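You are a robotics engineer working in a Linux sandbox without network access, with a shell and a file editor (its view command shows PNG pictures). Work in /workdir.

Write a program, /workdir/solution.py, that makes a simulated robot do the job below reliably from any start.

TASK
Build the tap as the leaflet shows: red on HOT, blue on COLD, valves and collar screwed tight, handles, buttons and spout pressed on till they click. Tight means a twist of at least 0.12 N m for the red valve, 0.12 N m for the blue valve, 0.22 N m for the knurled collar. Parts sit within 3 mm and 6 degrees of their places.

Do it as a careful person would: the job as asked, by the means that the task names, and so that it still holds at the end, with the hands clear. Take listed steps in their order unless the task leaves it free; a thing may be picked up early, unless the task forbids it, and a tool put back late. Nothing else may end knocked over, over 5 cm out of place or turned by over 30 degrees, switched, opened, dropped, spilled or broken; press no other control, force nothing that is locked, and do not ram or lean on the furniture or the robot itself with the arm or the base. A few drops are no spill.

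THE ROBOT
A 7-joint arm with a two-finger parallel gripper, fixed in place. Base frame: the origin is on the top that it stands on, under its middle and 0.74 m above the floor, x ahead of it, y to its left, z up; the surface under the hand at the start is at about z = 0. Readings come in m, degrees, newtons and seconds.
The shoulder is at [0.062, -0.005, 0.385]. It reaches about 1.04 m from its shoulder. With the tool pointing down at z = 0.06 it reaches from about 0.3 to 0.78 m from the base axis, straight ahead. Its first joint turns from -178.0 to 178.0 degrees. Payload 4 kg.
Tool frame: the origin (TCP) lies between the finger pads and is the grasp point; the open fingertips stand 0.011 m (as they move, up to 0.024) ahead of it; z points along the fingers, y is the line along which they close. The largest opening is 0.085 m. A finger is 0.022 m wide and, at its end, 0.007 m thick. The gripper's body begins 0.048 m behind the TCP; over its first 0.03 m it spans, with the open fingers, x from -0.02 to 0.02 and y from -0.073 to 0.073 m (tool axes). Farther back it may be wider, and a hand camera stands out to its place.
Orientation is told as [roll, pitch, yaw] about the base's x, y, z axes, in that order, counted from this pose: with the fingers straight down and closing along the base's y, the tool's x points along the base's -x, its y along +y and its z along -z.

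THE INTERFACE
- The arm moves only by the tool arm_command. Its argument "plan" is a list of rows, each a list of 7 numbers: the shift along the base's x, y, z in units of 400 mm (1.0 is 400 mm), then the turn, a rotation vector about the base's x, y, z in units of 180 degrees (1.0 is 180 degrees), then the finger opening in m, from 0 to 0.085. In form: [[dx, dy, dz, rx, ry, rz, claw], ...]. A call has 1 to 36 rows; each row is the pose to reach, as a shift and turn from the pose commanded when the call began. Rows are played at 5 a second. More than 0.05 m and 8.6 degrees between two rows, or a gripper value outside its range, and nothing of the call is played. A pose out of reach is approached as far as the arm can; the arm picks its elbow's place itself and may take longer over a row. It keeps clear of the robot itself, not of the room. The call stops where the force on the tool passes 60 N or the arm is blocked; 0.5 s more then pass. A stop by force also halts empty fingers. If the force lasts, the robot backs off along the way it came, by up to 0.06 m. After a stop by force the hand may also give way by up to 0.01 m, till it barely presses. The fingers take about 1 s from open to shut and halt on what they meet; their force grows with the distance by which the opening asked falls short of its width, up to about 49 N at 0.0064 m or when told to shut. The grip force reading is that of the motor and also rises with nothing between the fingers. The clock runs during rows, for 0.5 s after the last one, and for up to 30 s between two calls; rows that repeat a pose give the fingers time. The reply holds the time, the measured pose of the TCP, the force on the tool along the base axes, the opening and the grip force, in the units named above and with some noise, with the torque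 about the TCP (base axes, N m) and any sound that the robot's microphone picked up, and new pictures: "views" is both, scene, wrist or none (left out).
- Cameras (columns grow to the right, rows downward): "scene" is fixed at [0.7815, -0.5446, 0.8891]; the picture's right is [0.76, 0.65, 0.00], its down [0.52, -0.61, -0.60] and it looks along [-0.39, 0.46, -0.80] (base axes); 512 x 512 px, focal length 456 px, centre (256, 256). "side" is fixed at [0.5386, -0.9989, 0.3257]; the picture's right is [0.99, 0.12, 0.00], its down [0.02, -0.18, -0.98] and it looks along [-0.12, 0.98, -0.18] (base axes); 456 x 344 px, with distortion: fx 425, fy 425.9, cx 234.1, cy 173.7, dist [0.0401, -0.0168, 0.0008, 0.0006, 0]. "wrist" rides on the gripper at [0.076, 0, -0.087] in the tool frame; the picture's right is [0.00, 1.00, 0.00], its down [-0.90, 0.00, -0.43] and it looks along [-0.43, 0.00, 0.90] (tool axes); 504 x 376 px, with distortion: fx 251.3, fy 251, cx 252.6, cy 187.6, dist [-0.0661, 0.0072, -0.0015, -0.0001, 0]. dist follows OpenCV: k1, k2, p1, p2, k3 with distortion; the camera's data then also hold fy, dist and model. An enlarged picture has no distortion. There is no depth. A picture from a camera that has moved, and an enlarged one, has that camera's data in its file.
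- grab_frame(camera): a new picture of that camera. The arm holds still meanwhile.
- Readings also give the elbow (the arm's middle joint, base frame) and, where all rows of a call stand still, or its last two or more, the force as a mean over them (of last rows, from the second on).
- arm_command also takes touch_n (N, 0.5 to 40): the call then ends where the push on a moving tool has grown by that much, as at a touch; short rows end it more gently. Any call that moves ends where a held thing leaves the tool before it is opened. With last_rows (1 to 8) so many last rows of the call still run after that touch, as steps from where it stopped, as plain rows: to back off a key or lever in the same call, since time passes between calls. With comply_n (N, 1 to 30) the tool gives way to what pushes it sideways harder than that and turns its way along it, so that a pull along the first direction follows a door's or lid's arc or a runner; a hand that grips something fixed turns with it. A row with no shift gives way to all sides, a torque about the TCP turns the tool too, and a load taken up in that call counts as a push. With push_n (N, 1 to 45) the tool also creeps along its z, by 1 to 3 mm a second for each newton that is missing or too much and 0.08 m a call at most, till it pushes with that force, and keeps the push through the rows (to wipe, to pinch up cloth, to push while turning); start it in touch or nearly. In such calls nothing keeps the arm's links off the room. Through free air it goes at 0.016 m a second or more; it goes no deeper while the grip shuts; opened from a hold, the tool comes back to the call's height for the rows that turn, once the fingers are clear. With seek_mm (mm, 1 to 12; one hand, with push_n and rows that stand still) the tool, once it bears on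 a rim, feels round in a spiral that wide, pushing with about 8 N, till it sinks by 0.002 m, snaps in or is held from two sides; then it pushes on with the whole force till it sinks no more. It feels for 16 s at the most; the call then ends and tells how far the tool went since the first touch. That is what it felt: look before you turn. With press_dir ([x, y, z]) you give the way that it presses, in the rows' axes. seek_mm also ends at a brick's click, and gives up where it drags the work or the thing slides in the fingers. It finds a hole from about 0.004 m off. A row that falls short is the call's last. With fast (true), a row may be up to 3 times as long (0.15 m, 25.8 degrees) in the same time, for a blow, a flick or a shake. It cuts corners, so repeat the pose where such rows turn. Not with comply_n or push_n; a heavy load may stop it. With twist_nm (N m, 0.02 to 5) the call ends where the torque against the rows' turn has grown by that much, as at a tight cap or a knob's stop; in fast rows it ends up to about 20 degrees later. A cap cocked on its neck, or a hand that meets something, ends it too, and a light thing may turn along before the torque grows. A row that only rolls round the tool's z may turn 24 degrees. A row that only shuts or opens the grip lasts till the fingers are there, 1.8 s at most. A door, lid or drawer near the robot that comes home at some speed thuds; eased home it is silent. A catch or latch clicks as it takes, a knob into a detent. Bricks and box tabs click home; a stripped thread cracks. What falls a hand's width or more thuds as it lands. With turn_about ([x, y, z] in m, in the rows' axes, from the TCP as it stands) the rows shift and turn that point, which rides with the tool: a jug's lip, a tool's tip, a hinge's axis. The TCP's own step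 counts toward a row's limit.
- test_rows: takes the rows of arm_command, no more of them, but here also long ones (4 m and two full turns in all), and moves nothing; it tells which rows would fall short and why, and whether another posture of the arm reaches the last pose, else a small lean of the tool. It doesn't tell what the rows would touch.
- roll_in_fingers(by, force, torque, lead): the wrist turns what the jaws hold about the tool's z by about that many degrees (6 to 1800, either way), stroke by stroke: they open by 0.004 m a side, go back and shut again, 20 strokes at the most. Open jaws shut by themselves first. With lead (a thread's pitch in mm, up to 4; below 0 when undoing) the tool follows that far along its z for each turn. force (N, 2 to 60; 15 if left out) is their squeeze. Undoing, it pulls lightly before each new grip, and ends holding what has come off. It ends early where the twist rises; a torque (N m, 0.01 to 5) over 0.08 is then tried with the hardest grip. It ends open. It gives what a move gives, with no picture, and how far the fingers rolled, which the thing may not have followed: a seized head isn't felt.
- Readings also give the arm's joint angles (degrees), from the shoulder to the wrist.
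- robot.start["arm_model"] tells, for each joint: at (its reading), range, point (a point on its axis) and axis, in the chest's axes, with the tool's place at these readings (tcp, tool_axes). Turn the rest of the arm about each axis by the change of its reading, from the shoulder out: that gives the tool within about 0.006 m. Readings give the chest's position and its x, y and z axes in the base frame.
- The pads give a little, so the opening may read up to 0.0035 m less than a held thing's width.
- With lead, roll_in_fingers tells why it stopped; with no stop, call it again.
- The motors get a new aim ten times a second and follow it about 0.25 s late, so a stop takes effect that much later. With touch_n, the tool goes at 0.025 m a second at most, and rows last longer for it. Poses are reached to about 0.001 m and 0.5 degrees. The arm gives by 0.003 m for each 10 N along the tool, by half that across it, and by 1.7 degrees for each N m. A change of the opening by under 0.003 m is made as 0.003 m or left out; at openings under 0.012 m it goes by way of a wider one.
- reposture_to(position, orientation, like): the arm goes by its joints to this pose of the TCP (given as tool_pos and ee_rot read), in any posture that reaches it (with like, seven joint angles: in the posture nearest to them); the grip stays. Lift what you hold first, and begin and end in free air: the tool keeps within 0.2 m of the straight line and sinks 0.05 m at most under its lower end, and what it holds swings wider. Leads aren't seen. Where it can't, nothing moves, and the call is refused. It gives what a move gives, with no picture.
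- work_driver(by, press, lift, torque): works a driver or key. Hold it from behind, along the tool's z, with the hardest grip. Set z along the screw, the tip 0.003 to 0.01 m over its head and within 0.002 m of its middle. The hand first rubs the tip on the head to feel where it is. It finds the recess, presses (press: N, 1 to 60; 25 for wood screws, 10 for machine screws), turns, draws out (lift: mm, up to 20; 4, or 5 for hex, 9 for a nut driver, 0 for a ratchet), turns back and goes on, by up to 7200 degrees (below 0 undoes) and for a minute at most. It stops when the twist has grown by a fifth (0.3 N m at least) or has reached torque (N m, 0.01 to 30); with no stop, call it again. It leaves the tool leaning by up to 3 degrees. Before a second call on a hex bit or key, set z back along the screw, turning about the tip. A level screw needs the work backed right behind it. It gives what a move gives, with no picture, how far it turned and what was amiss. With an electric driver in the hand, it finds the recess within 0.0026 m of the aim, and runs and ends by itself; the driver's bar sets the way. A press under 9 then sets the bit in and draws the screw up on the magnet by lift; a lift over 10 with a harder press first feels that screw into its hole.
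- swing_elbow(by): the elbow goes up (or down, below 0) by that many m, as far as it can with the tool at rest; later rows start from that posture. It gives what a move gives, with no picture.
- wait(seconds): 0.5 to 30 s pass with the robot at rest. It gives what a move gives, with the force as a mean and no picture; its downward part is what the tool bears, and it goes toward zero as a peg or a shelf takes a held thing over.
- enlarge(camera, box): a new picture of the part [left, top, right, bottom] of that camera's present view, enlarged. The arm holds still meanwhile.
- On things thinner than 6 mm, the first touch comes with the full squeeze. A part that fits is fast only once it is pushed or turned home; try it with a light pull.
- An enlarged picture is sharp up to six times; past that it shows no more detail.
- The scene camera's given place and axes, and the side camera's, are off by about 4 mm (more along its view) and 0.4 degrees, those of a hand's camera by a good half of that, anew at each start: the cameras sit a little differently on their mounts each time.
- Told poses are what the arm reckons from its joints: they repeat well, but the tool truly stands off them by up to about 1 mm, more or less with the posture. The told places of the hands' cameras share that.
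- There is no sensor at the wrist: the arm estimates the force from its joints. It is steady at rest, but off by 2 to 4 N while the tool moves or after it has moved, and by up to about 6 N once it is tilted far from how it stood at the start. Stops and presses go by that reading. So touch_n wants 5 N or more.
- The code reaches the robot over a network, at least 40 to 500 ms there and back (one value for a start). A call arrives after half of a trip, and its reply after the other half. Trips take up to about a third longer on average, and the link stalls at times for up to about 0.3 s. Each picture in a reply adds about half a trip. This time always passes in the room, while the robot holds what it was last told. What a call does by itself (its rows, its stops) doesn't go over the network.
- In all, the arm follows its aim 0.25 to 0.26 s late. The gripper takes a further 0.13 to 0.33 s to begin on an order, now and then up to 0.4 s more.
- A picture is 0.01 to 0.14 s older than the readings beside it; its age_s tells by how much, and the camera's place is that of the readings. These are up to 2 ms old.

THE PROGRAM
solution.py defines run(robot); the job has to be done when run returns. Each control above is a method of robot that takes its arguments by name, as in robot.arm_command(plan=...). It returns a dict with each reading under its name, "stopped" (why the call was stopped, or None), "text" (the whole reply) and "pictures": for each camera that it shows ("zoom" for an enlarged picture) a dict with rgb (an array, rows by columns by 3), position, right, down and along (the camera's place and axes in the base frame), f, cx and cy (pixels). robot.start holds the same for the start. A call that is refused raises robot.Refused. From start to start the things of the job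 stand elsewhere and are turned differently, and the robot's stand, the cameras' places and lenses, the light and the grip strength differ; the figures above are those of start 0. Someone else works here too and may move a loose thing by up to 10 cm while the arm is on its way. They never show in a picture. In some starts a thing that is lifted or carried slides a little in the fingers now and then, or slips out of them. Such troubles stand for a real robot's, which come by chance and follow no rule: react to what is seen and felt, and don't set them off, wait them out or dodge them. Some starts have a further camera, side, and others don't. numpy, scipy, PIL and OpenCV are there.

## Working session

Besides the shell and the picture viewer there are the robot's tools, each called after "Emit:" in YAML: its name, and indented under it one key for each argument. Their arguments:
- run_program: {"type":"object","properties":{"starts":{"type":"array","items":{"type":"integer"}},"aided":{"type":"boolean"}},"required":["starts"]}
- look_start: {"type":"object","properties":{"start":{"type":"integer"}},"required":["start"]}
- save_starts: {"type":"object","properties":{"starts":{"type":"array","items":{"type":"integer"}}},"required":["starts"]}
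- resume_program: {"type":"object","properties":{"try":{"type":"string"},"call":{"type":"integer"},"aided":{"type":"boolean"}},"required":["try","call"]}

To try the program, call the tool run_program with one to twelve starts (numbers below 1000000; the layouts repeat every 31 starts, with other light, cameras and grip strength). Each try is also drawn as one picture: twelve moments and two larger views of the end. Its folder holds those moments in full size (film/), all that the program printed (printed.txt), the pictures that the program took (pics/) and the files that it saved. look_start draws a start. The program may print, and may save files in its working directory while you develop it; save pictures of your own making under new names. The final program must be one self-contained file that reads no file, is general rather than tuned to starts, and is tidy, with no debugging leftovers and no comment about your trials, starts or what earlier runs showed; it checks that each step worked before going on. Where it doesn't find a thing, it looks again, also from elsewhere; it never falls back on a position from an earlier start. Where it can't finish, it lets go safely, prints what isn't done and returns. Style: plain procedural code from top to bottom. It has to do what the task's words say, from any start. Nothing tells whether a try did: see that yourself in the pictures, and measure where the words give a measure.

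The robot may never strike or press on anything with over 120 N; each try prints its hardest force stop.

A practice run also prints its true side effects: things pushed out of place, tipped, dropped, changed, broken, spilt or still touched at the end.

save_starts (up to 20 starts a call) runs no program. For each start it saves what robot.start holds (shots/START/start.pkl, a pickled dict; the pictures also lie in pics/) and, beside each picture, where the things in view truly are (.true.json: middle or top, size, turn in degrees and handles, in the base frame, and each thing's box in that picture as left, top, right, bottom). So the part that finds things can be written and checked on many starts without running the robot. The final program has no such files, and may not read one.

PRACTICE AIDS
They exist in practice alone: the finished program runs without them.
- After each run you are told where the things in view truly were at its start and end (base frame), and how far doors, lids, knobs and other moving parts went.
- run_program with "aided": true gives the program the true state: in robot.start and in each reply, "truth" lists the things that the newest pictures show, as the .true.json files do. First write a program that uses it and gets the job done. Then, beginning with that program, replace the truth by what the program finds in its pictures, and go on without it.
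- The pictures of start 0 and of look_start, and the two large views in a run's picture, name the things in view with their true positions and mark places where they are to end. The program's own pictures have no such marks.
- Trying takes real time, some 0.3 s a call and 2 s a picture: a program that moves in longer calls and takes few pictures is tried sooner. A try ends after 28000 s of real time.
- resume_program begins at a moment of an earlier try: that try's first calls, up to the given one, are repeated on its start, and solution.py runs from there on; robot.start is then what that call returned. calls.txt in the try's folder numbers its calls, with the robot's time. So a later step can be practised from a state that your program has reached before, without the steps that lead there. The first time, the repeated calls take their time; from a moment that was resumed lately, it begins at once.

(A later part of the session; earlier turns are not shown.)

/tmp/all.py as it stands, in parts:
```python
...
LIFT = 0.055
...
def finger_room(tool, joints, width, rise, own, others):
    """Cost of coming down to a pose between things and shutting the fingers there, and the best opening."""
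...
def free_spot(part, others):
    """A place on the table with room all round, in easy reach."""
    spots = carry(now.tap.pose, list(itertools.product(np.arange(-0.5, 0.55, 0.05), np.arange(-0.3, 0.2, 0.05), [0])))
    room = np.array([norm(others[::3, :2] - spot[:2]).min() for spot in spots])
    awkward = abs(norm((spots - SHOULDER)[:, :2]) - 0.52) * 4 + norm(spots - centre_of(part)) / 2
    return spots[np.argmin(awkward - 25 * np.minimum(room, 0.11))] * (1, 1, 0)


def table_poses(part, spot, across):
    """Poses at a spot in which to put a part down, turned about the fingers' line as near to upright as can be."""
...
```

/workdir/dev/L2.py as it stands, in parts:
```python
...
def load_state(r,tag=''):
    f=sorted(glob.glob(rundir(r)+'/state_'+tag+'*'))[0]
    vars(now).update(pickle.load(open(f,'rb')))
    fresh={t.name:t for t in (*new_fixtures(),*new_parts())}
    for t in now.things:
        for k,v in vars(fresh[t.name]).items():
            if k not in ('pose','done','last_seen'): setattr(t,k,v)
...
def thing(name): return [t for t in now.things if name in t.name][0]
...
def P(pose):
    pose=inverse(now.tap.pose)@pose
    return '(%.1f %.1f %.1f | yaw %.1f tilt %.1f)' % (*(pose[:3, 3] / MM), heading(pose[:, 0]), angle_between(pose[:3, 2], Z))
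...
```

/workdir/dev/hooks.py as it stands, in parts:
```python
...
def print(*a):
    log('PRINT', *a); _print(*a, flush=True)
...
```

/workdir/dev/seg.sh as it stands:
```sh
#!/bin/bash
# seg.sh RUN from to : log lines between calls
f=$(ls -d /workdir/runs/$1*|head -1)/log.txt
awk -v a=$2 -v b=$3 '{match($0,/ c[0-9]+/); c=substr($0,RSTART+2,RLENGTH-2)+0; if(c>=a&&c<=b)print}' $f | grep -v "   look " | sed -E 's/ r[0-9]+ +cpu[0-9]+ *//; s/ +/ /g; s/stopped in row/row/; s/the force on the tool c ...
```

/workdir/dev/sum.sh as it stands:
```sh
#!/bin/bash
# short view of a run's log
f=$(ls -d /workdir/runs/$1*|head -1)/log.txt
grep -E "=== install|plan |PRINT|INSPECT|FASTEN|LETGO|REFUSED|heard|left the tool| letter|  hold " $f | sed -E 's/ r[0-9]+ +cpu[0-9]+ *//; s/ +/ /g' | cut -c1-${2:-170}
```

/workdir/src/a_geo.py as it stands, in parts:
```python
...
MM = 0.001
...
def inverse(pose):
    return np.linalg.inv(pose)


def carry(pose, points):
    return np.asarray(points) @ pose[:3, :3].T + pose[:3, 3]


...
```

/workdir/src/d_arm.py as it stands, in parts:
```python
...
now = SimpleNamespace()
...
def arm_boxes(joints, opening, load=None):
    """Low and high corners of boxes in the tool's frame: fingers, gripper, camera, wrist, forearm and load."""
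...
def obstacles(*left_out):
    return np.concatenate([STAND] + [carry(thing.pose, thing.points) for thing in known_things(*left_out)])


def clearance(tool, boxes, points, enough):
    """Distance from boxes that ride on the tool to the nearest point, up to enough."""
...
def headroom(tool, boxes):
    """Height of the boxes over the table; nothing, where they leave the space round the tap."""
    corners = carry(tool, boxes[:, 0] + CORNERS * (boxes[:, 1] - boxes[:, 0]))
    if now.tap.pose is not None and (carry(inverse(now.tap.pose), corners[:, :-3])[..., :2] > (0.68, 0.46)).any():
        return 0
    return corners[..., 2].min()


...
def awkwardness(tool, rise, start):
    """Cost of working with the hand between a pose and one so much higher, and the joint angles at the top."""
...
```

```bash
cd /workdir && dev/seg.sh 025_start0 138 153 230; echo; dev/sum.sh 025_start1 170 | grep -vE "hold|letter"
```

```text
[ 362 c138] fit #50 c138 edges 0.77 moved [ 0.2 0. -0.1] [ 0.2 -0.2 -0.7]
[ 362 c138] like wrist blue valve on COLD 0.77 (125.7 -312.3 12.7 | yaw 116.5 tilt 89.9)
[ 362 c138] find_in wrist missing: []
[ 362 c138] plan blue valve on COLD tool (162.3 -294.1 28.4 | yaw 26.6 tilt 30.1) camup -0.50 width 0.0277 open 0.0437 J [-41. 71. 0. 53. 11. 85. 19.] 
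[ 367 c139] . arm_c 1 (205.1 -302.3 184.5 | yaw -3.1 tilt 0.1) w44.0 F [-0.2 0.3 -0.6] J [-48 47 1 78 -1 55 1] 
[ 369 c140] . repos 0 (161.9 -292.6 82.8 | yaw 26.6 tilt 29.9) w44.0 F [1.8 0.5 1.3] J [-41 71 0 53 11 84 19] 
[ 370 c141] . arm_c 1 (161.7 -293.9 83.2 | yaw 26.6 tilt 29.8) w44.0 F [2.6 0.7 1.1] J [-41 70 0 53 11 84 19] 
[ 370 c141] TRUE blue valve [ 149.3 -301.7 12.9] yaw 117 tilt 90
[ 370 c142] fit #51 c142 edges 0.80 moved [-0.5 0.2 -0.6] [-0.3 -0.2 0. ]
[ 370 c142] like wrist blue valve on COLD 0.80 (125.2 -312.5 12.0 | yaw 116.5 tilt 89.6)
[ 372 c143] . arm_c 1 (162.2 -294.6 57.9 | yaw 26.6 tilt 29.8) w44.0 F [ 3.6 -1.1 1.6] J [-41 73 0 52 11 83 19] 
[ 375 c144] . arm_c 6 (161.8 -294.4 28.0 | yaw 26.6 tilt 29.8) w44.0 F [ 0.6 -0.6 1.6] J [-41 76 0 51 10 81 19] {'touch_n': 12} 
[ 376 c145] . arm_c 1 (161.8 -294.4 28.3 | yaw 26.6 tilt 29.8) w27.5 F [ 1.8 -0.9 1. ] J [-41 76 1 51 10 81 19] 
[ 378 c146] . arm_c 3 (161.7 -294.4 83.3 | yaw 26.6 tilt 29.7) w0.0 F [ 1.1 -0.4 -1.1] J [-41 70 1 53 10 84 19] >> row 3: the held thing left the tool; the commanded pose is now the measured one
[ 378 c146] PRINT blue valve on COLD: row 3: the held thing left the tool; the commanded pose is now the measured one
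[ 378 c146] PRINT blue valve on COLD: it slipped out of the fingers
[ 380 c147] . arm_c 1 (162.0 -294.3 82.9 | yaw 26.6 tilt 29.8) w84.8 F [ 1.2 -0.2 -0.8] J [-41 70 1 53 10 84 19] 
[ 380 c147] TRUE blue valve [ 166.2 -293.1 12.8] yaw 116 tilt 90
[ 380 c148] find_in scene missing: ['blue valve on COLD']
[ 384 c149] . repos 0 (216.6 -295.4 185.1 | yaw -2.6 tilt 0.2) w84.8 F [ 0.3 0.4 -0.7] J [-47 48 1 76 -1 57 1] 
[ 385 c150] . arm_c 1 (216.7 -296.7 184.5 | yaw -2.6 tilt 0.2) w84.8 F [ 0.8 0.5 -0.5] J [-47 48 1 76 -1 57 1] 
[ 385 c150] TRUE blue valve [ 166.2 -293.1 12.8] yaw 116 tilt 90
[ 385 c151] TRUE blue valve [ 166.2 -293.1 12.8] yaw 116 tilt 90
[ 385 c152] fit #52 c152 edges 0.79 moved [ 0.2 -0.4 -0.2] [ 0.1 -0.3 -0.8]
[ 385 c152] like wrist blue valve on COLD 0.79 (142.1 -303.9 12.5 | yaw 116.3 tilt 89.9)
[ 385 c152] find_in wrist missing: []
[ 385 c152] plan blue valve on COLD tool (178.7 -285.8 28.2 | yaw 26.5 tilt 30.1) camup -0.50 width 0.0277 open 0.0437 J [-41. 73. 0. 46. 11. 89. 19.] 
[ 389 c153] . arm_c 1 (216.7 -296.6 184.6 | yaw -2.5 tilt 0.2) w44.5 F [ 1. 0.6 -0.3] J [-47 48 1 76 -1 57 1] 

[ 35 c42 ] === install red valve on HOT
[ 35 c42 ] plan red valve on HOT tool (-1.6 75.0 28.3 | yaw 105.4 tilt 16.7) camup -0.26 width 0.056 open 0.062 J [53. 60. 0. 73. 8. 62. 46.] detour
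[ 61 c45 ] plan red valve on HOT tool (-1.9 76.6 29.4 | yaw 106.1 tilt 16.6) camup -0.26 width 0.056 open 0.07200000000000001 J [53. 60. 0. 73. 8. 62. 47.] detour
[ 91 c59 ] LETGO red valve on HOT (-473.3 156.6 9.6 | yaw -75.8 tilt 82.8)
[ 95 c64 ] plan red valve on HOT tool (-513.2 154.0 29.3 | yaw -166.5 tilt 30.0) camup -0.50 width 0.0277 open 0.0437 J [127. 58. 0. 86. 35. 54. 41.] 
[ 99 c65 ] REFUSED [127. 58. 0. 86. 35. 54. 41.] it found no way there; nothing moved
[ 135 c88 ] LETGO red valve on HOT (-89.4 -1.7 55.3 | yaw -165.1 tilt 0.1)
[ 147 c96 ] INSPECT red valve on HOT (-90.0 -0.1 54.8 | yaw -165.3 tilt 0.3)
[ 261 c103] FASTEN red valve on HOT True (-90.0 -0.1 51.4 | yaw -165.3 tilt 0.3)
[ 263 c106] INSPECT red valve on HOT (-89.9 -0.2 50.4 | yaw -165.1 tilt 0.3)
[ 263 c106] === install blue valve on COLD
[ 263 c106] plan blue valve on COLD tool (84.8 -78.9 26.0 | yaw -89.3 tilt 0.1) camup 0.00 width 0.056 open 0.07200000000000001 J [ 29. 49. 0. 99. 0. 31. -119.] detour
[ 290 c116] REFUSED [109. 36. 0. 93. 0. 51. -49.] it found no way there; nothing moved
[ 302 c125] LETGO blue valve on COLD (-524.0 164.1 12.2 | yaw 60.8 tilt 90.2)
[ 306 c130] plan blue valve on COLD tool (-489.9 150.4 28.2 | yaw 151.2 tilt 30.1) camup 0.50 width 0.0277 open 0.0437 J [ 92. 50. 0. 118. 78. -25. -22.] 
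[ 333 c145] PRINT blue valve on COLD: there is no clear way for the arm
[ 373 c159] LETGO blue valve on COLD (90.1 -0.1 52.9 | yaw 59.8 tilt 1.5)
[ 386 c168] INSPECT blue valve on COLD (89.8 0.1 55.5 | yaw 62.4 tilt 0.5)
[ 500 c175] FASTEN blue valve on COLD True (89.8 0.1 51.9 | yaw 62.4 tilt 0.5)
[ 502 c178] INSPECT blue valve on COLD (90.5 0.0 51.5 | yaw 62.6 tilt 0.4)
[ 502 c178] === install shroud on HOT
[ 502 c178] plan shroud on HOT tool (214.7 -56.0 26.6 | yaw -47.3 tilt 15.0) camup -0.26 width 0.037 open 0.053 J [ 18. 65. 0. 60. -16. 62. -57.] 
[ 517 c187] PRINT shroud on HOT: the fingers did not close on it
[ 517 c187] plan shroud on HOT tool (216.1 -54.0 26.4 | yaw -41.9 tilt 15.0) camup -0.26 width 0.037 open 0.053 J [ 18. 66. 0. 57. -14. 65. -54.] 
[ 519 c189] PRINT shroud on HOT: it is not where it was
[ 521 c192] plan shroud on HOT tool (263.1 -98.0 27.2 | yaw -50.5 tilt 15.0) camup -0.26 width 0.037 open 0.053 J [ 13. 69. 0. 50. -15. 68. -58.] 
[ 544 c205] LETGO shroud on HOT (-90.5 -0.6 69.8 | yaw 60.2 tilt 0.1)
[ 549 c210] INSPECT shroud on HOT (-89.9 0.3 68.9 | yaw 59.5 tilt 0.3)
[ 549 c210] FASTEN shroud on HOT True (-89.9 0.3 68.9 | yaw 59.5 tilt 0.3)
[ 550 c212] INSPECT shroud on HOT (-89.9 0.3 68.9 | yaw 58.7 tilt 0.2)
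[ 550 c212] === install shroud on COLD
[ 550 c212] plan shroud on COLD tool (-145.3 74.6 27.4 | yaw 87.5 tilt 15.0) camup -0.26 width 0.037 open 0.053 J [67. 52. 0. 94. 6. 48. 15.] 
[ 573 c226] LETGO shroud on COLD (89.9 0.5 69.8 | yaw -0.2 tilt 0.3)
[ 578 c231] INSPECT shroud on COLD (90.2 0.1 68.7 | yaw -1.4 tilt 0.2)
[ 578 c231] FASTEN shroud on COLD True (90.2 0.1 68.7 | yaw -1.4 tilt 0.2)
[ 580 c233] INSPECT shroud on COLD (90.2 0.4 69.5 | yaw -1.9 tilt 0.1)
[ 580 c233] === install red handle on HOT
[ 580 c233] plan red handle on HOT tool (153.0 78.2 23.8 | yaw 65.6 tilt 0.2) camup 0.00 width 0.058 open 0.07400000000000001 J [38. 63. 0. 63. -0. 54. 27.] 
[ 600 c247] LETGO red handle on HOT (-89.4 -0.3 94.4 | yaw 90.0 tilt 0.1)
[ 606 c253] INSPECT red handle on HOT (-90.0 -0.1 94.2 | yaw 90.0 tilt 0.2)
[ 615 c257] . arm_c 12 (-90.1 -0.5 139.3 | yaw 89.8 tilt 0.1) w0.0 F [-3.7 -5. 24.8] J [ 50 36 -2 115 2 29 36] {'push_n': 25, 'press_dir': [0, 0, -1]} >> heard: snap
[ 616 c258] FASTEN red handle on HOT True (-90.0 -0.1 94.1 | yaw 90.0 tilt 0.2)
[ 619 c261] INSPECT red handle on HOT (-90.3 -0.0 93.7 | yaw 90.1 tilt 0.2)
[ 619 c261] === install blue handle on COLD
[ 619 c261] plan blue handle on COLD tool (168.2 -135.2 23.6 | yaw 75.4 tilt 0.1) camup 0.00 width 0.058 open 0.07400000000000001 J [19. 54. 0. 87. -0. 39. 56.] 
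[ 640 c276] LETGO blue handle on COLD (90.5 1.5 95.1 | yaw 89.9 tilt 0.2)
[ 645 c281] INSPECT blue handle on COLD (90.1 0.2 94.3 | yaw 89.9 tilt 0.1)
[ 656 c287] . arm_c 12 (89.8 0.1 139.2 | yaw 90.1 tilt 0.2) w0.0 F [-8. -4.9 25.7] J [35 47 -2 88 2 45 52] {'push_n': 25, 'press_dir': [0, 0, -1]} >> heard: snap
[ 658 c288] FASTEN blue handle on COLD True (90.1 0.2 93.8 | yaw 89.9 tilt 0.1)
[ 660 c291] INSPECT blue handle on COLD (89.9 0.1 93.5 | yaw 89.9 tilt 0.1)
[ 660 c291] === install red button on HOT
[ 660 c291] plan red button on HOT tool (-102.6 -76.0 31.2 | yaw 90.8 tilt 15.0) camup 0.26 width 0.019 open 0.035 J [ 34. 42. 0. 138. 58. -15. -1.] 
[ 689 c309] LETGO red button on HOT (-89.8 -1.1 112.7 | yaw -0.1 tilt 0.1)
[ 704 c317] INSPECT red button on HOT (-90.1 0.3 111.8 | yaw -1.2 tilt 0.1)
[ 712 c321] . arm_c 12 (-89.4 0.3 150.3 | yaw 117.9 tilt 0.3) w0.0 F [-0.4 -2. 15. ] J [ 49 35 -3 115 3 30 63] {'push_n': 15, 'press_dir': [0, 0, -1]} >> heard: snap
[ 714 c322] FASTEN red button on HOT True (-90.1 0.3 111.1 | yaw -1.2 tilt 0.1)
[ 716 c325] INSPECT red button on HOT (-90.1 0.3 110.4 | yaw -1.4 tilt 0.1)
[ 716 c325] === install blue button on COLD
[ 716 c325] plan blue button on COLD tool (193.4 -215.0 30.9 | yaw 135.6 tilt 15.0) camup -0.26 width 0.019 open 0.035 J [18. 51. 0. 96. 29. 29. 93.] 
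[ 739 c339] LETGO blue button on COLD (90.3 0.6 112.3 | yaw 0.1 tilt 0.2)
[ 744 c344] INSPECT blue button on COLD (90.3 0.1 111.0 | yaw 2.0 tilt 0.2)
[ 751 c347] . arm_c 12 (90.4 0.1 149.8 | yaw 108.5 tilt 0.1) w0.0 F [-2.1 -0.8 14.6] J [31 47 -8 87 8 46 66] {'push_n': 15, 'press_dir': [0, 0, -1]} >> heard: snap
[ 752 c348] FASTEN blue button on COLD True (90.3 0.1 110.4 | yaw 2.0 tilt 0.2)
[ 755 c351] INSPECT blue button on COLD (90.0 0.1 110.1 | yaw -0.2 tilt 0.2)
[ 755 c351] === install liner
[ 755 c351] plan liner tool (327.1 -138.8 44.4 | yaw 117.2 tilt 0.1) camup -0.00 width 0.032 open 0.048 J [ 14. 70. 0. 42. -0. 68. 102.] 
[ 777 c366] LETGO liner (0.4 -0.3 79.8 | yaw -15.1 tilt 0.1)
[ 783 c372] INSPECT liner (0.2 0.1 78.8 | yaw -14.7 tilt 0.5)
[ 800 c379] FASTEN liner True (0.2 0.1 60.2 | yaw -14.7 tilt 0.5)
[ 802 c382] INSPECT liner (0.3 0.2 59.0 | yaw -14.2 tilt 0.3)
[ 802 c382] === install collar
[ 802 c382] plan collar tool (-30.4 -114.6 32.9 | yaw 54.2 tilt 15.1) camup -0.26 width 0.0428 open 0.0588 J [ 35. 47. 0. 107. 5. 40. 14.] 
[ 809 c386] plan collar tool (-29.2 -116.0 33.1 | yaw 46.2 tilt 15.0) camup -0.26 width 0.0428 open 0.0588 J [ 35. 47. 0. 107. 4. 40. 7.] 
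[ 826 c398] LETGO collar (0.3 -0.8 74.8 | yaw 30.1 tilt 0.0)
[ 831 c403] INSPECT collar (0.4 0.2 76.0 | yaw 28.8 tilt 0.4)
[ 948 c410] FASTEN collar True (0.4 0.2 69.7 | yaw 28.8 tilt 0.4)
[ 949 c412] INSPECT collar (0.5 0.1 71.1 | yaw 28.6 tilt 0.4)
[ 949 c412] === install spout
[ 949 c412] plan spout tool (-252.8 44.4 116.5 | yaw 89.8 tilt 0.2) camup -0.00 width 0.021 open 0.037000000000000005 J [ 76. 30. 0. 120. -0. 31. 13.] 
[ 987 c431] . arm_c 12 (0.5 -5.8 165.0 | yaw 90.4 tilt 3.6) w20.9 F [-5.1 -9.7 33.6] J [ 43 39 0 100 4 44 44] {'push_n': 35, 'press_dir': [0, 0, -1]} >> heard: snap
[ 987 c431] LETGO spout (0.4 -1.7 52.4 | yaw 0.2 tilt 0.3)
[ 995 c439] INSPECT spout (-0.5 -1.9 52.7 | yaw 0.9 tilt 0.4)
[ 995 c439] FASTEN spout True (-0.5 -1.9 52.7 | yaw 0.9 tilt 0.4)
[ 997 c441] INSPECT spout (-0.1 -2.0 52.6 | yaw 1.0 tilt 0.2)
[ 997 c441] === install red button on HOT
[1001 c444] INSPECT red button on HOT (-90.0 0.2 110.2 | yaw -1.1 tilt 0.1)
[1010 c449] FASTEN red button on HOT True (-90.0 0.2 111.0 | yaw -1.1 tilt 0.1)
[1012 c452] INSPECT red button on HOT (-90.0 0.4 110.5 | yaw -1.9 tilt 0.1)
[1012 c452] === install blue button on COLD
[1019 c456] INSPECT blue button on COLD (90.0 0.0 109.9 | yaw 1.2 tilt 0.2)
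[1027 c460] FASTEN blue button on COLD True (90.0 0.0 110.4 | yaw 1.2 tilt 0.2)
[1030 c463] INSPECT blue button on COLD (90.0 0.4 110.5 | yaw 0.0 tilt 0.2)
[1033 c464] PRINT The tap is built.
[1033 c464] PRINT real 866
```

```bash
cd /workdir && dev/seg.sh 025_start1 130 160 200 | grep -v "fit #"; echo; dev/seg.sh 025_start1 178 193 200 | grep -v "fit #"; cat dev/L2.py; cat runs/025_start0/calls.txt | sed -n 380,386p | cut -c1-250
```

```text
[ 306 c130] like scene blue valve on COLD 0.75 (-525.5 170.7 12.7 | yaw 60.7 tilt 90.1)
[ 306 c130] find_in scene missing: []
[ 306 c130] plan blue valve on COLD tool (-489.9 150.4 28.2 | yaw 151.2 tilt 30.1) camup 0.50 width 0.0277 open 0.0437 J [ 92. 50. 0. 118. 78. -25. -22.] 
[ 311 c131] . arm_c 1 (-500.5 147.8 83.5 | yaw 60.9 tilt 0.7) w44.3 F [-0.7 0.1 0.1] J [102 50 -11 98 17 33 -63] 
[ 313 c132] . repos 0 (-452.5 213.9 75.1 | yaw 104.7 tilt 19.4) w44.3 F [-0.8 -1.3 -0.5] J [ 97 50 -5 108 43 4 -39] 
[ 316 c133] . repos 0 (-490.9 149.7 83.0 | yaw 151.2 tilt 30.1) w44.3 F [ 0.8 -0.1 2.2] J [ 90 50 -4 118 76 -22 -20] 
[ 317 c134] . arm_c 1 (-490.2 150.4 83.2 | yaw 151.1 tilt 30.1) w44.3 F [ 0.1 -0.3 1.9] J [ 90 50 -4 118 76 -22 -20] 
[ 317 c134] TRUE blue valve [-500.5 149.4 12.5] yaw 62 tilt 90
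[ 317 c135] like wrist blue valve on COLD 0.77 (-524.6 164.2 12.6 | yaw 60.6 tilt 90.2)
[ 318 c136] . arm_c 1 (-489.4 144.4 57.8 | yaw 150.6 tilt 30.0) w44.3 F [-0.9 -2. 2. ] J [ 90 53 -3 118 72 -24 -15] 
[ 320 c137] . arm_c 6 (-488.9 144.2 27.9 | yaw 150.5 tilt 29.9) w44.3 F [-0.4 -1.3 0.6] J [ 92 58 0 117 66 -27 -9] {'touch_n': 12} 
[ 322 c138] . arm_c 1 (-489.0 144.1 28.0 | yaw 150.5 tilt 29.9) w28.1 F [-0.7 -1.8 1.2] J [ 92 58 0 117 66 -27 -9] 
[ 323 c139] . arm_c 3 (-489.5 144.1 83.2 | yaw 150.6 tilt 29.9) w28.1 F [-0.1 -0.9 -0.3] J [ 89 50 -5 119 78 -22 -22] 
[ 324 c140] . arm_c 2 (-489.1 144.2 122.7 | yaw 150.6 tilt 29.9) w28.1 F [-0.8 -1.3 -1.1] J [ 88 44 -6 119 92 -21 -37] 
[ 325 c141] . arm_c 2 (-488.4 143.7 203.1 | yaw 150.5 tilt 29.9) w28.1 F [-0.2 -0.2 0.4] J [100 32 11 118 112 -33 -62] 
[ 327 c142] . arm_c 3 (-488.5 143.4 283.4 | yaw 150.6 tilt 29.9) w28.1 F [-0.3 -1.9 -0.3] J [ 89 23 -5 112 138 -36 -90] 
[ 329 c143] . arm_c 3 (-488.0 143.1 363.8 | yaw 150.5 tilt 29.8) w28.1 F [-0.4 0.5 -0.6] J [ 82 16 -13 105 150 -46 -106] 
[ 330 c144] . arm_c 3 (-487.7 143.1 444.2 | yaw 150.6 tilt 29.8) w28.1 F [-0.3 -0.2 -0.8] J [ 78 12 -17 94 156 -59 -115] 
[ 333 c145] . arm_c 3 (-487.5 143.5 524.1 | yaw 150.5 tilt 29.8) w28.1 F [-0.4 -0.2 -1. ] J [ 56 14 -48 81 168 -70 -129] 
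[ 333 c145] PRINT blue valve on COLD: there is no clear way for the arm
[ 334 c146] . arm_c 1 (-487.3 143.3 563.9 | yaw 150.5 tilt 29.8) w28.1 F [-1. 0.2 0.2] J [ 51 17 -58 73 174 -76 -135] 
[ 337 c147] . repos 0 (-507.3 251.7 595.7 | yaw 171.4 tilt 51.8) w28.1 F [-0.3 -0.5 -1. ] J [ 57 18 -44 77 153 -52 -106] 
[ 339 c148] . repos 0 (-434.8 359.2 623.6 | yaw -174.6 tilt 67.7) w28.1 F [-0.1 1.3 -1.9] J [ 58 20 -36 82 136 -28 -78] 
[ 342 c149] . repos 0 (-279.1 418.7 610.0 | yaw 173.7 tilt 74.2) w28.1 F [ 0.9 2.1 -3.1] J [ 58 23 -31 86 121 -3 -51] 
[ 344 c150] . repos 0 (-130.9 414.6 489.8 | yaw 153.5 tilt 66.5) w28.1 F [ 1.3 2.9 -4.2] J [ 59 30 -25 89 109 16 -31] 
[ 346 c151] . repos 0 (-7.4 331.5 356.0 | yaw 136.9 tilt 55.5) w28.1 F [ 0.5 3.5 -2.3] J [ 63 37 -15 92 94 32 -10] 
[ 348 c152] . repos 0 (65.2 181.5 256.0 | yaw 130.5 tilt 50.9) w27.7 F [ 1.1 2.7 -1.7] J [65 44 -8 95 80 51 12] 
[ 349 c153] . repos 0 (75.5 7.8 220.6 | yaw 149.9 tilt 60.2) w27.7 F [ 1.7 3. -2.1] J [68 52 0 98 68 69 32] 
[ 351 c154] . arm_c 2 (76.8 8.4 141.6 | yaw 149.5 tilt 60.3) w27.7 F [ 2. 3.5 -0.7] J [68 62 1 96 70 65 24] 
[ 351 c154] TRUE blue valve [ 89.3 -0.4 127.9] yaw 63 tilt 2
[ 351 c155] hold before [27.8 0. 33.8] [-0.869 0.002 -0.495]
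[ 351 c155] TRUE blue valve [ 88.3 -0.4 127.9] yaw 63 tilt 2
[ 351 c156] like wrist blue valve on COLD 0.67 (89.2 1.1 99.7 | yaw 60.5 tilt 1.7)
[ 351 c156] hold [29.1 -0.4 33.3] [-0.854 0.003 -0.521]
[ 352 c157] . arm_c 1 (78.4 8.3 116.3 | yaw 149.4 tilt 59.0) w27.7 F [ 1.4 1.6 -1. ] J [68 64 1 94 70 64 24] 
[ 355 c158] . arm_c 12 (78.1 7.7 107.9 | yaw 149.2 tilt 58.8) w27.7 F [ 0.7 1.3 -0.3] J [68 65 1 94 70 63 23] {'touch_n': 10} >> row 8: TOUCH
[ 373 c159] . arm_c 12 (77.7 6.9 94.8 | yaw 147.9 tilt 60.0) w27.7 F [0.9 1.8 6.3] J [69 67 2 94 71 63 20] {'push_n': 12, 'press_dir': [0, 0, -1], 'seek_mm': 4} >> the tool went since the first touch:
[ 373 c159] LETGO blue valve on COLD (90.1 -0.1 52.9 | yaw 59.8 tilt 1.5)
[ 374 c160] . arm_c 1 (77.7 6.9 94.8 | yaw 147.9 tilt 60.0) w27.7 F [1.6 2.2 4.4] J [68 67 2 94 71 63 20] 

[ 502 c178] like wrist blue valve on COLD 0.80 (90.3 0.9 50.7 | yaw 62.5 tilt 0.2)
[ 502 c178] like wrist blue valve on COLD 0.82 (90.5 1.0 51.5 | yaw 62.6 tilt 0.4)
[ 502 c178] like wrist blue valve on COLD 0.81 (90.0 0.9 49.9 | yaw 62.6 tilt 0.1)
[ 502 c178] INSPECT blue valve on COLD (90.5 0.0 51.5 | yaw 62.6 tilt 0.4)
[ 502 c178] === end blue valve on COLD True
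[ 502 c178] === install shroud on HOT
[ 502 c178] plan shroud on HOT tool (214.7 -56.0 26.6 | yaw -47.3 tilt 15.0) camup -0.26 width 0.037 open 0.053 J [ 18. 65. 0. 60. -16. 62. -57.] 
[ 505 c179] . arm_c 1 (90.1 0.1 157.6 | yaw 2.0 tilt 0.2) w53.3 F [0.7 1.7 0.3] J [ 40 45 7 88 -7 47 -29] 
[ 507 c180] . repos 0 (214.5 -55.2 80.8 | yaw -47.2 tilt 15.2) w53.3 F [ 0.2 0.1 -0.2] J [ 18 65 0 60 -16 62 -57] 
[ 508 c181] . arm_c 1 (214.6 -55.3 81.3 | yaw -47.2 tilt 15.1) w53.3 F [0.3 0.5 0. ] J [ 18 65 0 60 -16 62 -57] 
[ 508 c181] TRUE valve shroud [212.7 -53.1 9.8] yaw 7 tilt 0
[ 508 c181] TRUE valve shroud [-145.6 66.1 10.2] yaw -45 tilt 0
[ 508 c182] like wrist shroud on HOT 0.76 (212.3 -50.7 -1.1 | yaw 3.1 tilt 1.7)
[ 510 c183] . arm_c 1 (216.4 -54.4 55.9 | yaw -42.0 tilt 15.9) w53.3 F [ 0.5 -0.3 0.3] J [ 17 69 -1 56 -14 64 -53] 
[ 512 c184] . arm_c 6 (216.5 -53.8 25.6 | yaw -42.0 tilt 15.9) w53.3 F [ 0. -1. 1.2] J [ 17 72 -1 55 -15 62 -52] {'touch_n': 12} 
[ 513 c185] . arm_c 1 (216.5 -54.1 26.4 | yaw -42.0 tilt 15.9) w0.0 F [-0.2 -0.8 0.5] J [ 17 72 -1 55 -15 62 -52] 
[ 515 c186] . arm_c 1 (216.4 -54.2 26.3 | yaw -42.0 tilt 15.9) w53.3 F [-0.2 -0.9 0.5] J [ 17 72 -1 55 -15 62 -52] 
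[ 517 c187] . arm_c 2 (216.4 -54.6 81.1 | yaw -42.0 tilt 15.9) w53.3 F [-0.2 -0.4 0.4] J [ 18 67 0 56 -14 66 -53] 
[ 517 c187] PRINT shroud on HOT: the fingers did not close on it
[ 517 c187] plan shroud on HOT tool (216.1 -54.0 26.4 | yaw -41.9 tilt 15.0) camup -0.26 width 0.037 open 0.053 J [ 18. 66. 0. 57. -14. 65. -54.] 
[ 519 c188] . arm_c 1 (216.4 -54.5 81.2 | yaw -42.0 tilt 15.4) w53.3 F [-0.6 -1.3 0.4] J [ 18 66 0 57 -14 65 -54] 
[ 519 c188] TRUE valve shroud [262.2 -94.5 9.8] yaw 10 tilt 0
[ 519 c188] TRUE valve shroud [-145.6 66.1 10.2] yaw -45 tilt 0
[ 519 c189] like wrist shroud on HOT 0.00 (220.0 -45.7 -1.1 | yaw 0.1 tilt 1.7)
[ 519 c189] PRINT shroud on HOT: it is not where it was
[ 521 c190] . arm_c 1 (216.5 -54.0 81.3 | yaw -42.0 tilt 14.9) w85.0 F [-1. -1.4 -0.4] J [ 18 66 0 57 -14 65 -54] 
[ 521 c190] TRUE valve shroud [262.2 -94.5 9.8] yaw 10 tilt 0
[ 521 c190] TRUE valve shroud [-145.6 66.1 10.2] yaw -45 tilt 0
[ 521 c191] TRUE valve shroud [262.2 -94.5 9.8] yaw 10 tilt 0
[ 521 c191] TRUE valve shroud [-145.6 66.1 10.2] yaw -45 tilt 0
[ 521 c192] like scene shroud on HOT 0.81 (260.1 -94.3 -0.3 | yaw -5.5 tilt 0.8)
[ 521 c192] find_in scene missing: []
[ 521 c192] plan shroud on HOT tool (263.1 -98.0 27.2 | yaw -50.5 tilt 15.0) camup -0.26 width 0.037 open 0.053 J [ 13. 69. 0. 50. -15. 68. -58.] 
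[ 525 c193] . arm_c 1 (216.5 -54.0 81.2 | yaw -42.0 tilt 14.9) w53.3 F [-1. -1.3 -0.2] J [ 18 66 0 57 -14 65 -54] 
import glob,json,sys,os,pickle,re,time
sys.path.insert(0,'/workdir/dev')
src=''.join(open(f).read() for f in sorted(glob.glob('/workdir/src/[a-y]_*.py')))
open('/tmp/all.py','w').write(src); exec(compile(src,'/tmp/all.py','exec'))
from PIL import Image
np.set_printoptions(precision=4,suppress=True,linewidth=200)
NOARM=block((0,1),(0,1),(-900,-899),PLAIN)
def rundir(r): return glob.glob('/workdir/runs/'+r+'*')[0]
def loadp(f):
    p=json.load(open(f.replace('.png','.json'))); p['rgb']=np.array(Image.open(f).convert('RGB')); return p
def load_state(r,tag=''):
    f=sorted(glob.glob(rundir(r)+'/state_'+tag+'*'))[0]
    vars(now).update(pickle.load(open(f,'rb')))
    fresh={t.name:t for t in (*new_fixtures(),*new_parts())}
    for t in now.things:
        for k,v in vars(fresh[t.name]).items():
            if k not in ('pose','done','last_seen'): setattr(t,k,v)
def V(r,n,cam=None):
    calls=[int(l.split()[0]) for l in open(rundir(r)+'/calls.txt') if 'enlarge' in l]
    p=loadp(sorted(glob.glob(rundir(r)+'/pics/*_zoom.png'),key=lambda f:int(os.path.basename(f).split('_')[0]))[calls.index(n)])
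    cam=cam or ('scene' if p['rgb'].shape[0]==512 else 'wrist')
    c=now.cameras[cam]; v=new_view(p,camera_pose(p)@c.fix,c.grey,NOARM); v.camera=cam; return v
def thing(name): return [t for t in now.things if name in t.name][0]
def overlay(view,meshes,k=1,sp=3,cover=None):
    im=cv2.resize(view.rgb,None,fx=k,fy=k,interpolation=cv2.INTER_CUBIC)
    for m in meshes:
        pts,n=contour(view,m,sp,cover)
        if len(pts)==0: continue
        uv=pixels(view,pts); o,w=edge_offsets(view,uv,n,1.0)
        for (u,v),ww in zip(uv*k,w):
            cv2.circle(im,(int((u-.5)*16),int((v-.5)*16)),8,(0,255,0) if ww>0.4 else (255,0,255),-1,cv2.LINE_AA,4)
    return im
def montage(ims,out='/tmp/a.png',cols=3,labels=None):
    h=max(i.shape[0] for i in ims); w=max(i.shape[1] for i in ims)
    rows=(len(ims)+cols-1)//cols
    M=np.zeros((rows*h,cols*w,3),np.uint8)
    for k,i in enumerate(ims):
        if labels is not None:
            i=np.ascontiguousarray(i).copy(); cv2.putText(i,str(labels[k]),(4,16),0,0.5,(0,0,0),3); cv2.putText(i,str(labels[k]),(4,16),0,0.5,(255,255,0),1)
        M[(k//cols)*h:(k//cols)*h+i.shape[0],(k%cols)*w:(k%cols)*w+i.shape[1]]=i
    Image.fromarray(M).save(out)
def P(pose):
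    pose=inverse(now.tap.pose)@pose
    return '(%.1f %.1f %.1f | yaw %.1f tilt %.1f)' % (*(pose[:3, 3] / MM), heading(pose[:, 0]), angle_between(pose[:3, 2], Z))
def likes(r,word):
    out=[]
    for l in open(glob.glob(rundir(r)+'/log.txt')[0] if glob.glob(rundir(r)+'/log.txt') else rundir(r)+'/printed.txt'):
        m=re.search(r' c(\d+) .* like (\w+) (.*?) ([\d.]+) \(',l)
        if m and word in m[3]: out.append((int(m[1]),m[2],m[3],float(m[4])))
    return out
380 901.0 s arm_command
381 903.3 s arm_command
382 905.5 s arm_command
383 906.9 s arm_command
384 909.5 s arm_command
385 910.0 s enlarge
386 912.3 s enlarge
```

```bash
cd /workdir && cat dev/mon.py; python dev/mon.py 025_start0 3 160 164 168 170 172 175; ls runs/025_start0 | grep -v fit_ | head -30; ls runs/025_start0/pics | tail -4
```

```text
import sys,glob
from PIL import Image
import numpy as np
sys.path.insert(0,'/workdir/dev')
run=glob.glob('/workdir/runs/'+sys.argv[1]+'*')[0]
ids=[]
for a in sys.argv[3:]:
    if '-' in a: x,y=a.split('-'); ids+=range(int(x),int(y)+1)
    else: ids.append(int(a))
ims=[np.array(Image.open(f'{run}/fit_{i:03d}.jpg')) for i in ids]
cols=int(sys.argv[2]); h=max(i.shape[0] for i in ims); w=max(i.shape[1] for i in ims); rows=(len(ims)+cols-1)//cols
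M=np.zeros((rows*h,cols*w,3),np.uint8)
for k,i in enumerate(ims): M[(k//cols)*h:(k//cols)*h+i.shape[0],(k%cols)*w:(k%cols)*w+i.shape[1]]=i
Image.fromarray(M).save('/tmp/a.png')
calls.txt
film
film.png
log.txt
pics
printed.txt
solution.py
state_00_c50.pkl
state_01_c113.pkl
state_02_c188.pkl
state_03_c209.pkl
state_04_c231.pkl
state_05_c261.pkl
state_06_c291.pkl
state_07_c342.pkl
state_08_c375.pkl
state_end_c470.pkl
510_zoom.json
510_zoom.png
511_zoom.json
511_zoom.png
```

View /tmp/a.png

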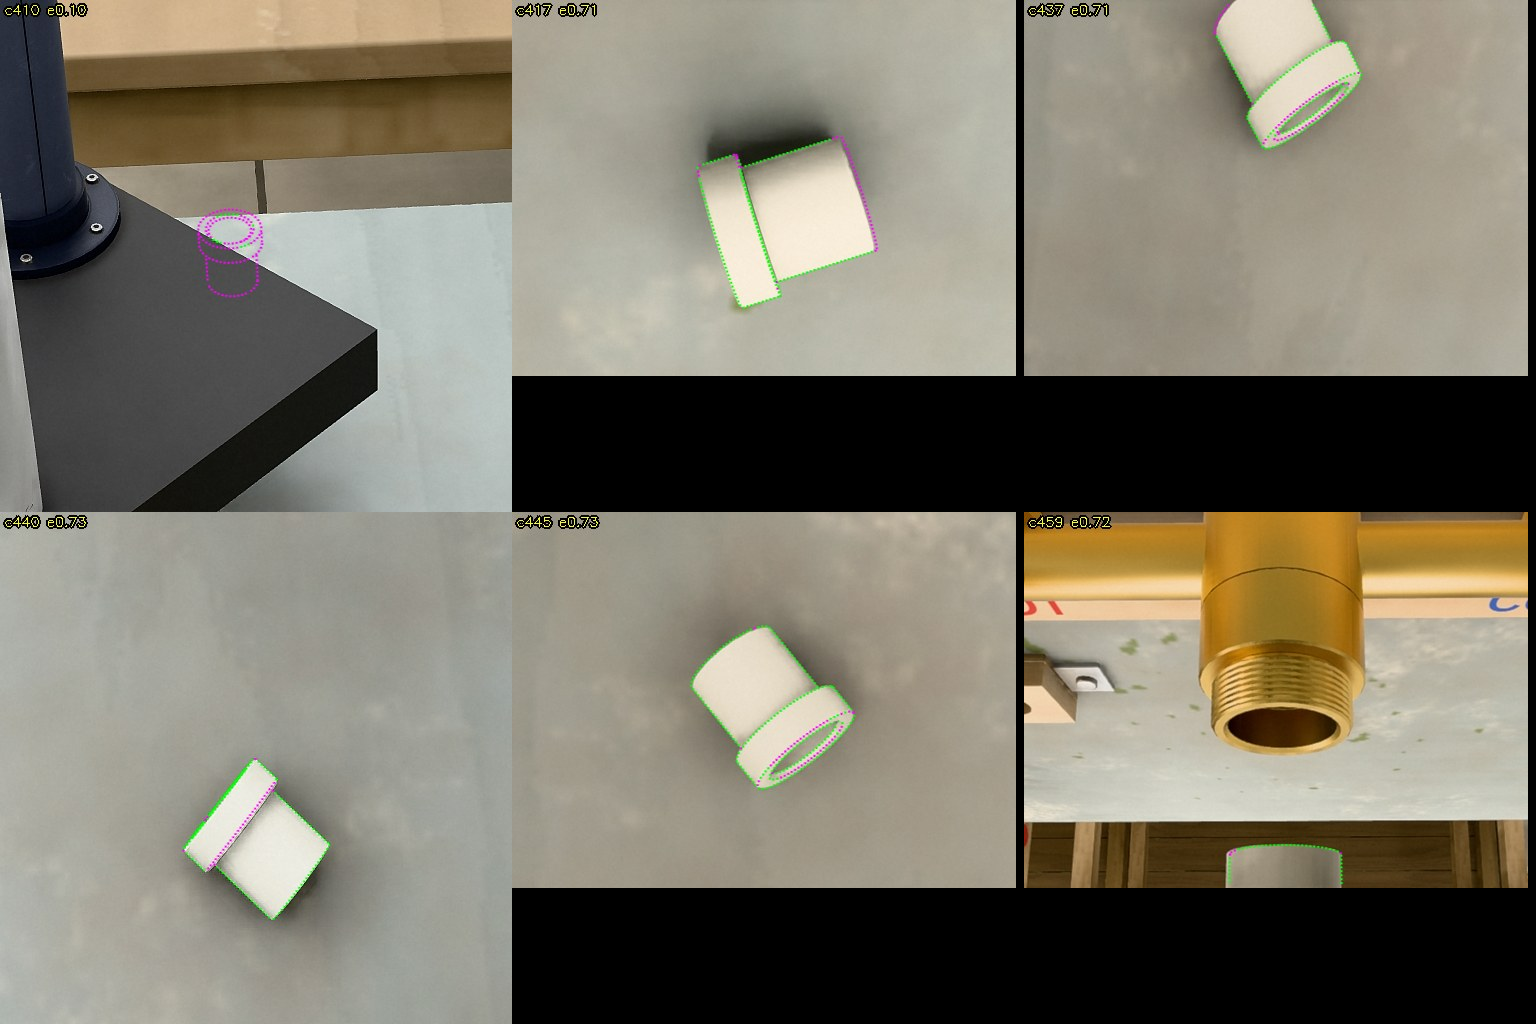

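```bash
cd /workdir && cat > dev/q1.py <<'E'
exec(open('/workdir/dev/L2.py').read())
load_state('025_start0','end')
part=thing('liner'); now.held=part; now.width=0.0307
now.tool=part.pose@inverse(now.hold)
others=obstacles()
spot=free_spot(part,others); print(spot, carry(inverse(now.tap.pose),spot))
for t in table_poses(part,spot,now.tool[:3,1]):
    tool=t@inverse(now.hold); c,j=awkwardness(tool,LIFT,now.joints)
    if j is None: print('unreach'); continue
    shut=arm_boxes(j,now.width)
    print(round(c,1), P(t), 'head %.1f'%(headroom(tool,shut)/MM), clearance(tool,shut,others,8*MM), finger_room(tool,j,now.width,LIFT,carry(t,part.points),others))
print(now.tap.pose)
E
python dev/q1.py
```

```text
[ 0.4677 -0.3099 -0.    ] [ 0.15   -0.2     0.0008]
2.7 (150.0 -200.0 0.9 | yaw -0.2 tilt 0.1) head -3.4 0.0 (inf, None)
2.8 (150.0 -200.0 0.9 | yaw 14.8 tilt 0.1) head -3.4 0.0 (inf, None)
2.9 (150.0 -200.0 0.9 | yaw 29.8 tilt 0.1) head -3.4 0.0 (inf, None)
3.0 (150.0 -200.0 0.9 | yaw 44.8 tilt 0.1) head -3.4 0.008 (inf, None)
3.3 (150.0 -200.0 0.9 | yaw 59.8 tilt 0.1) head -3.4 0.008 (inf, None)
3.5 (150.0 -200.0 0.9 | yaw 74.8 tilt 0.1) head -3.4 0.008 (inf, None)
unreach
unreach
3.9 (150.0 -200.0 0.9 | yaw 119.8 tilt 0.2) head -3.4 0.008 (inf, None)
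3.7 (150.0 -200.0 0.9 | yaw 134.8 tilt 0.2) head -3.4 0.008 (inf, None)
3.5 (150.0 -200.0 0.9 | yaw 149.8 tilt 0.2) head -3.4 0.008 (inf, None)
3.3 (150.0 -200.0 0.9 | yaw 164.8 tilt 0.2) head -3.4 0.008 (inf, None)
3.2 (150.0 -200.0 0.9 | yaw 179.8 tilt 0.2) head -3.4 0.008 (inf, None)
3.1 (150.0 -200.0 0.9 | yaw -165.2 tilt 0.2) head -3.4 0.008 (inf, None)
3.1 (150.0 -200.0 0.9 | yaw -150.2 tilt 0.2) head -3.4 0.008 (inf, None)
3.1 (150.0 -200.0 0.9 | yaw -135.2 tilt 0.2) head -3.4 0.008 (inf, None)
unreach
unreach
unreach
unreach
unreach
unreach
unreach
2.7 (150.0 -200.0 0.9 | yaw -15.2 tilt 0.1) head -3.4 0.00507095277197775 (inf, None)
[[ 0.705   0.7092 -0.0009  0.5038]
 [-0.7092  0.705   0.0005 -0.0625]
 [ 0.001   0.0002  1.     -0.0009]
 [ 0.      0.      0.      1.    ]]
```

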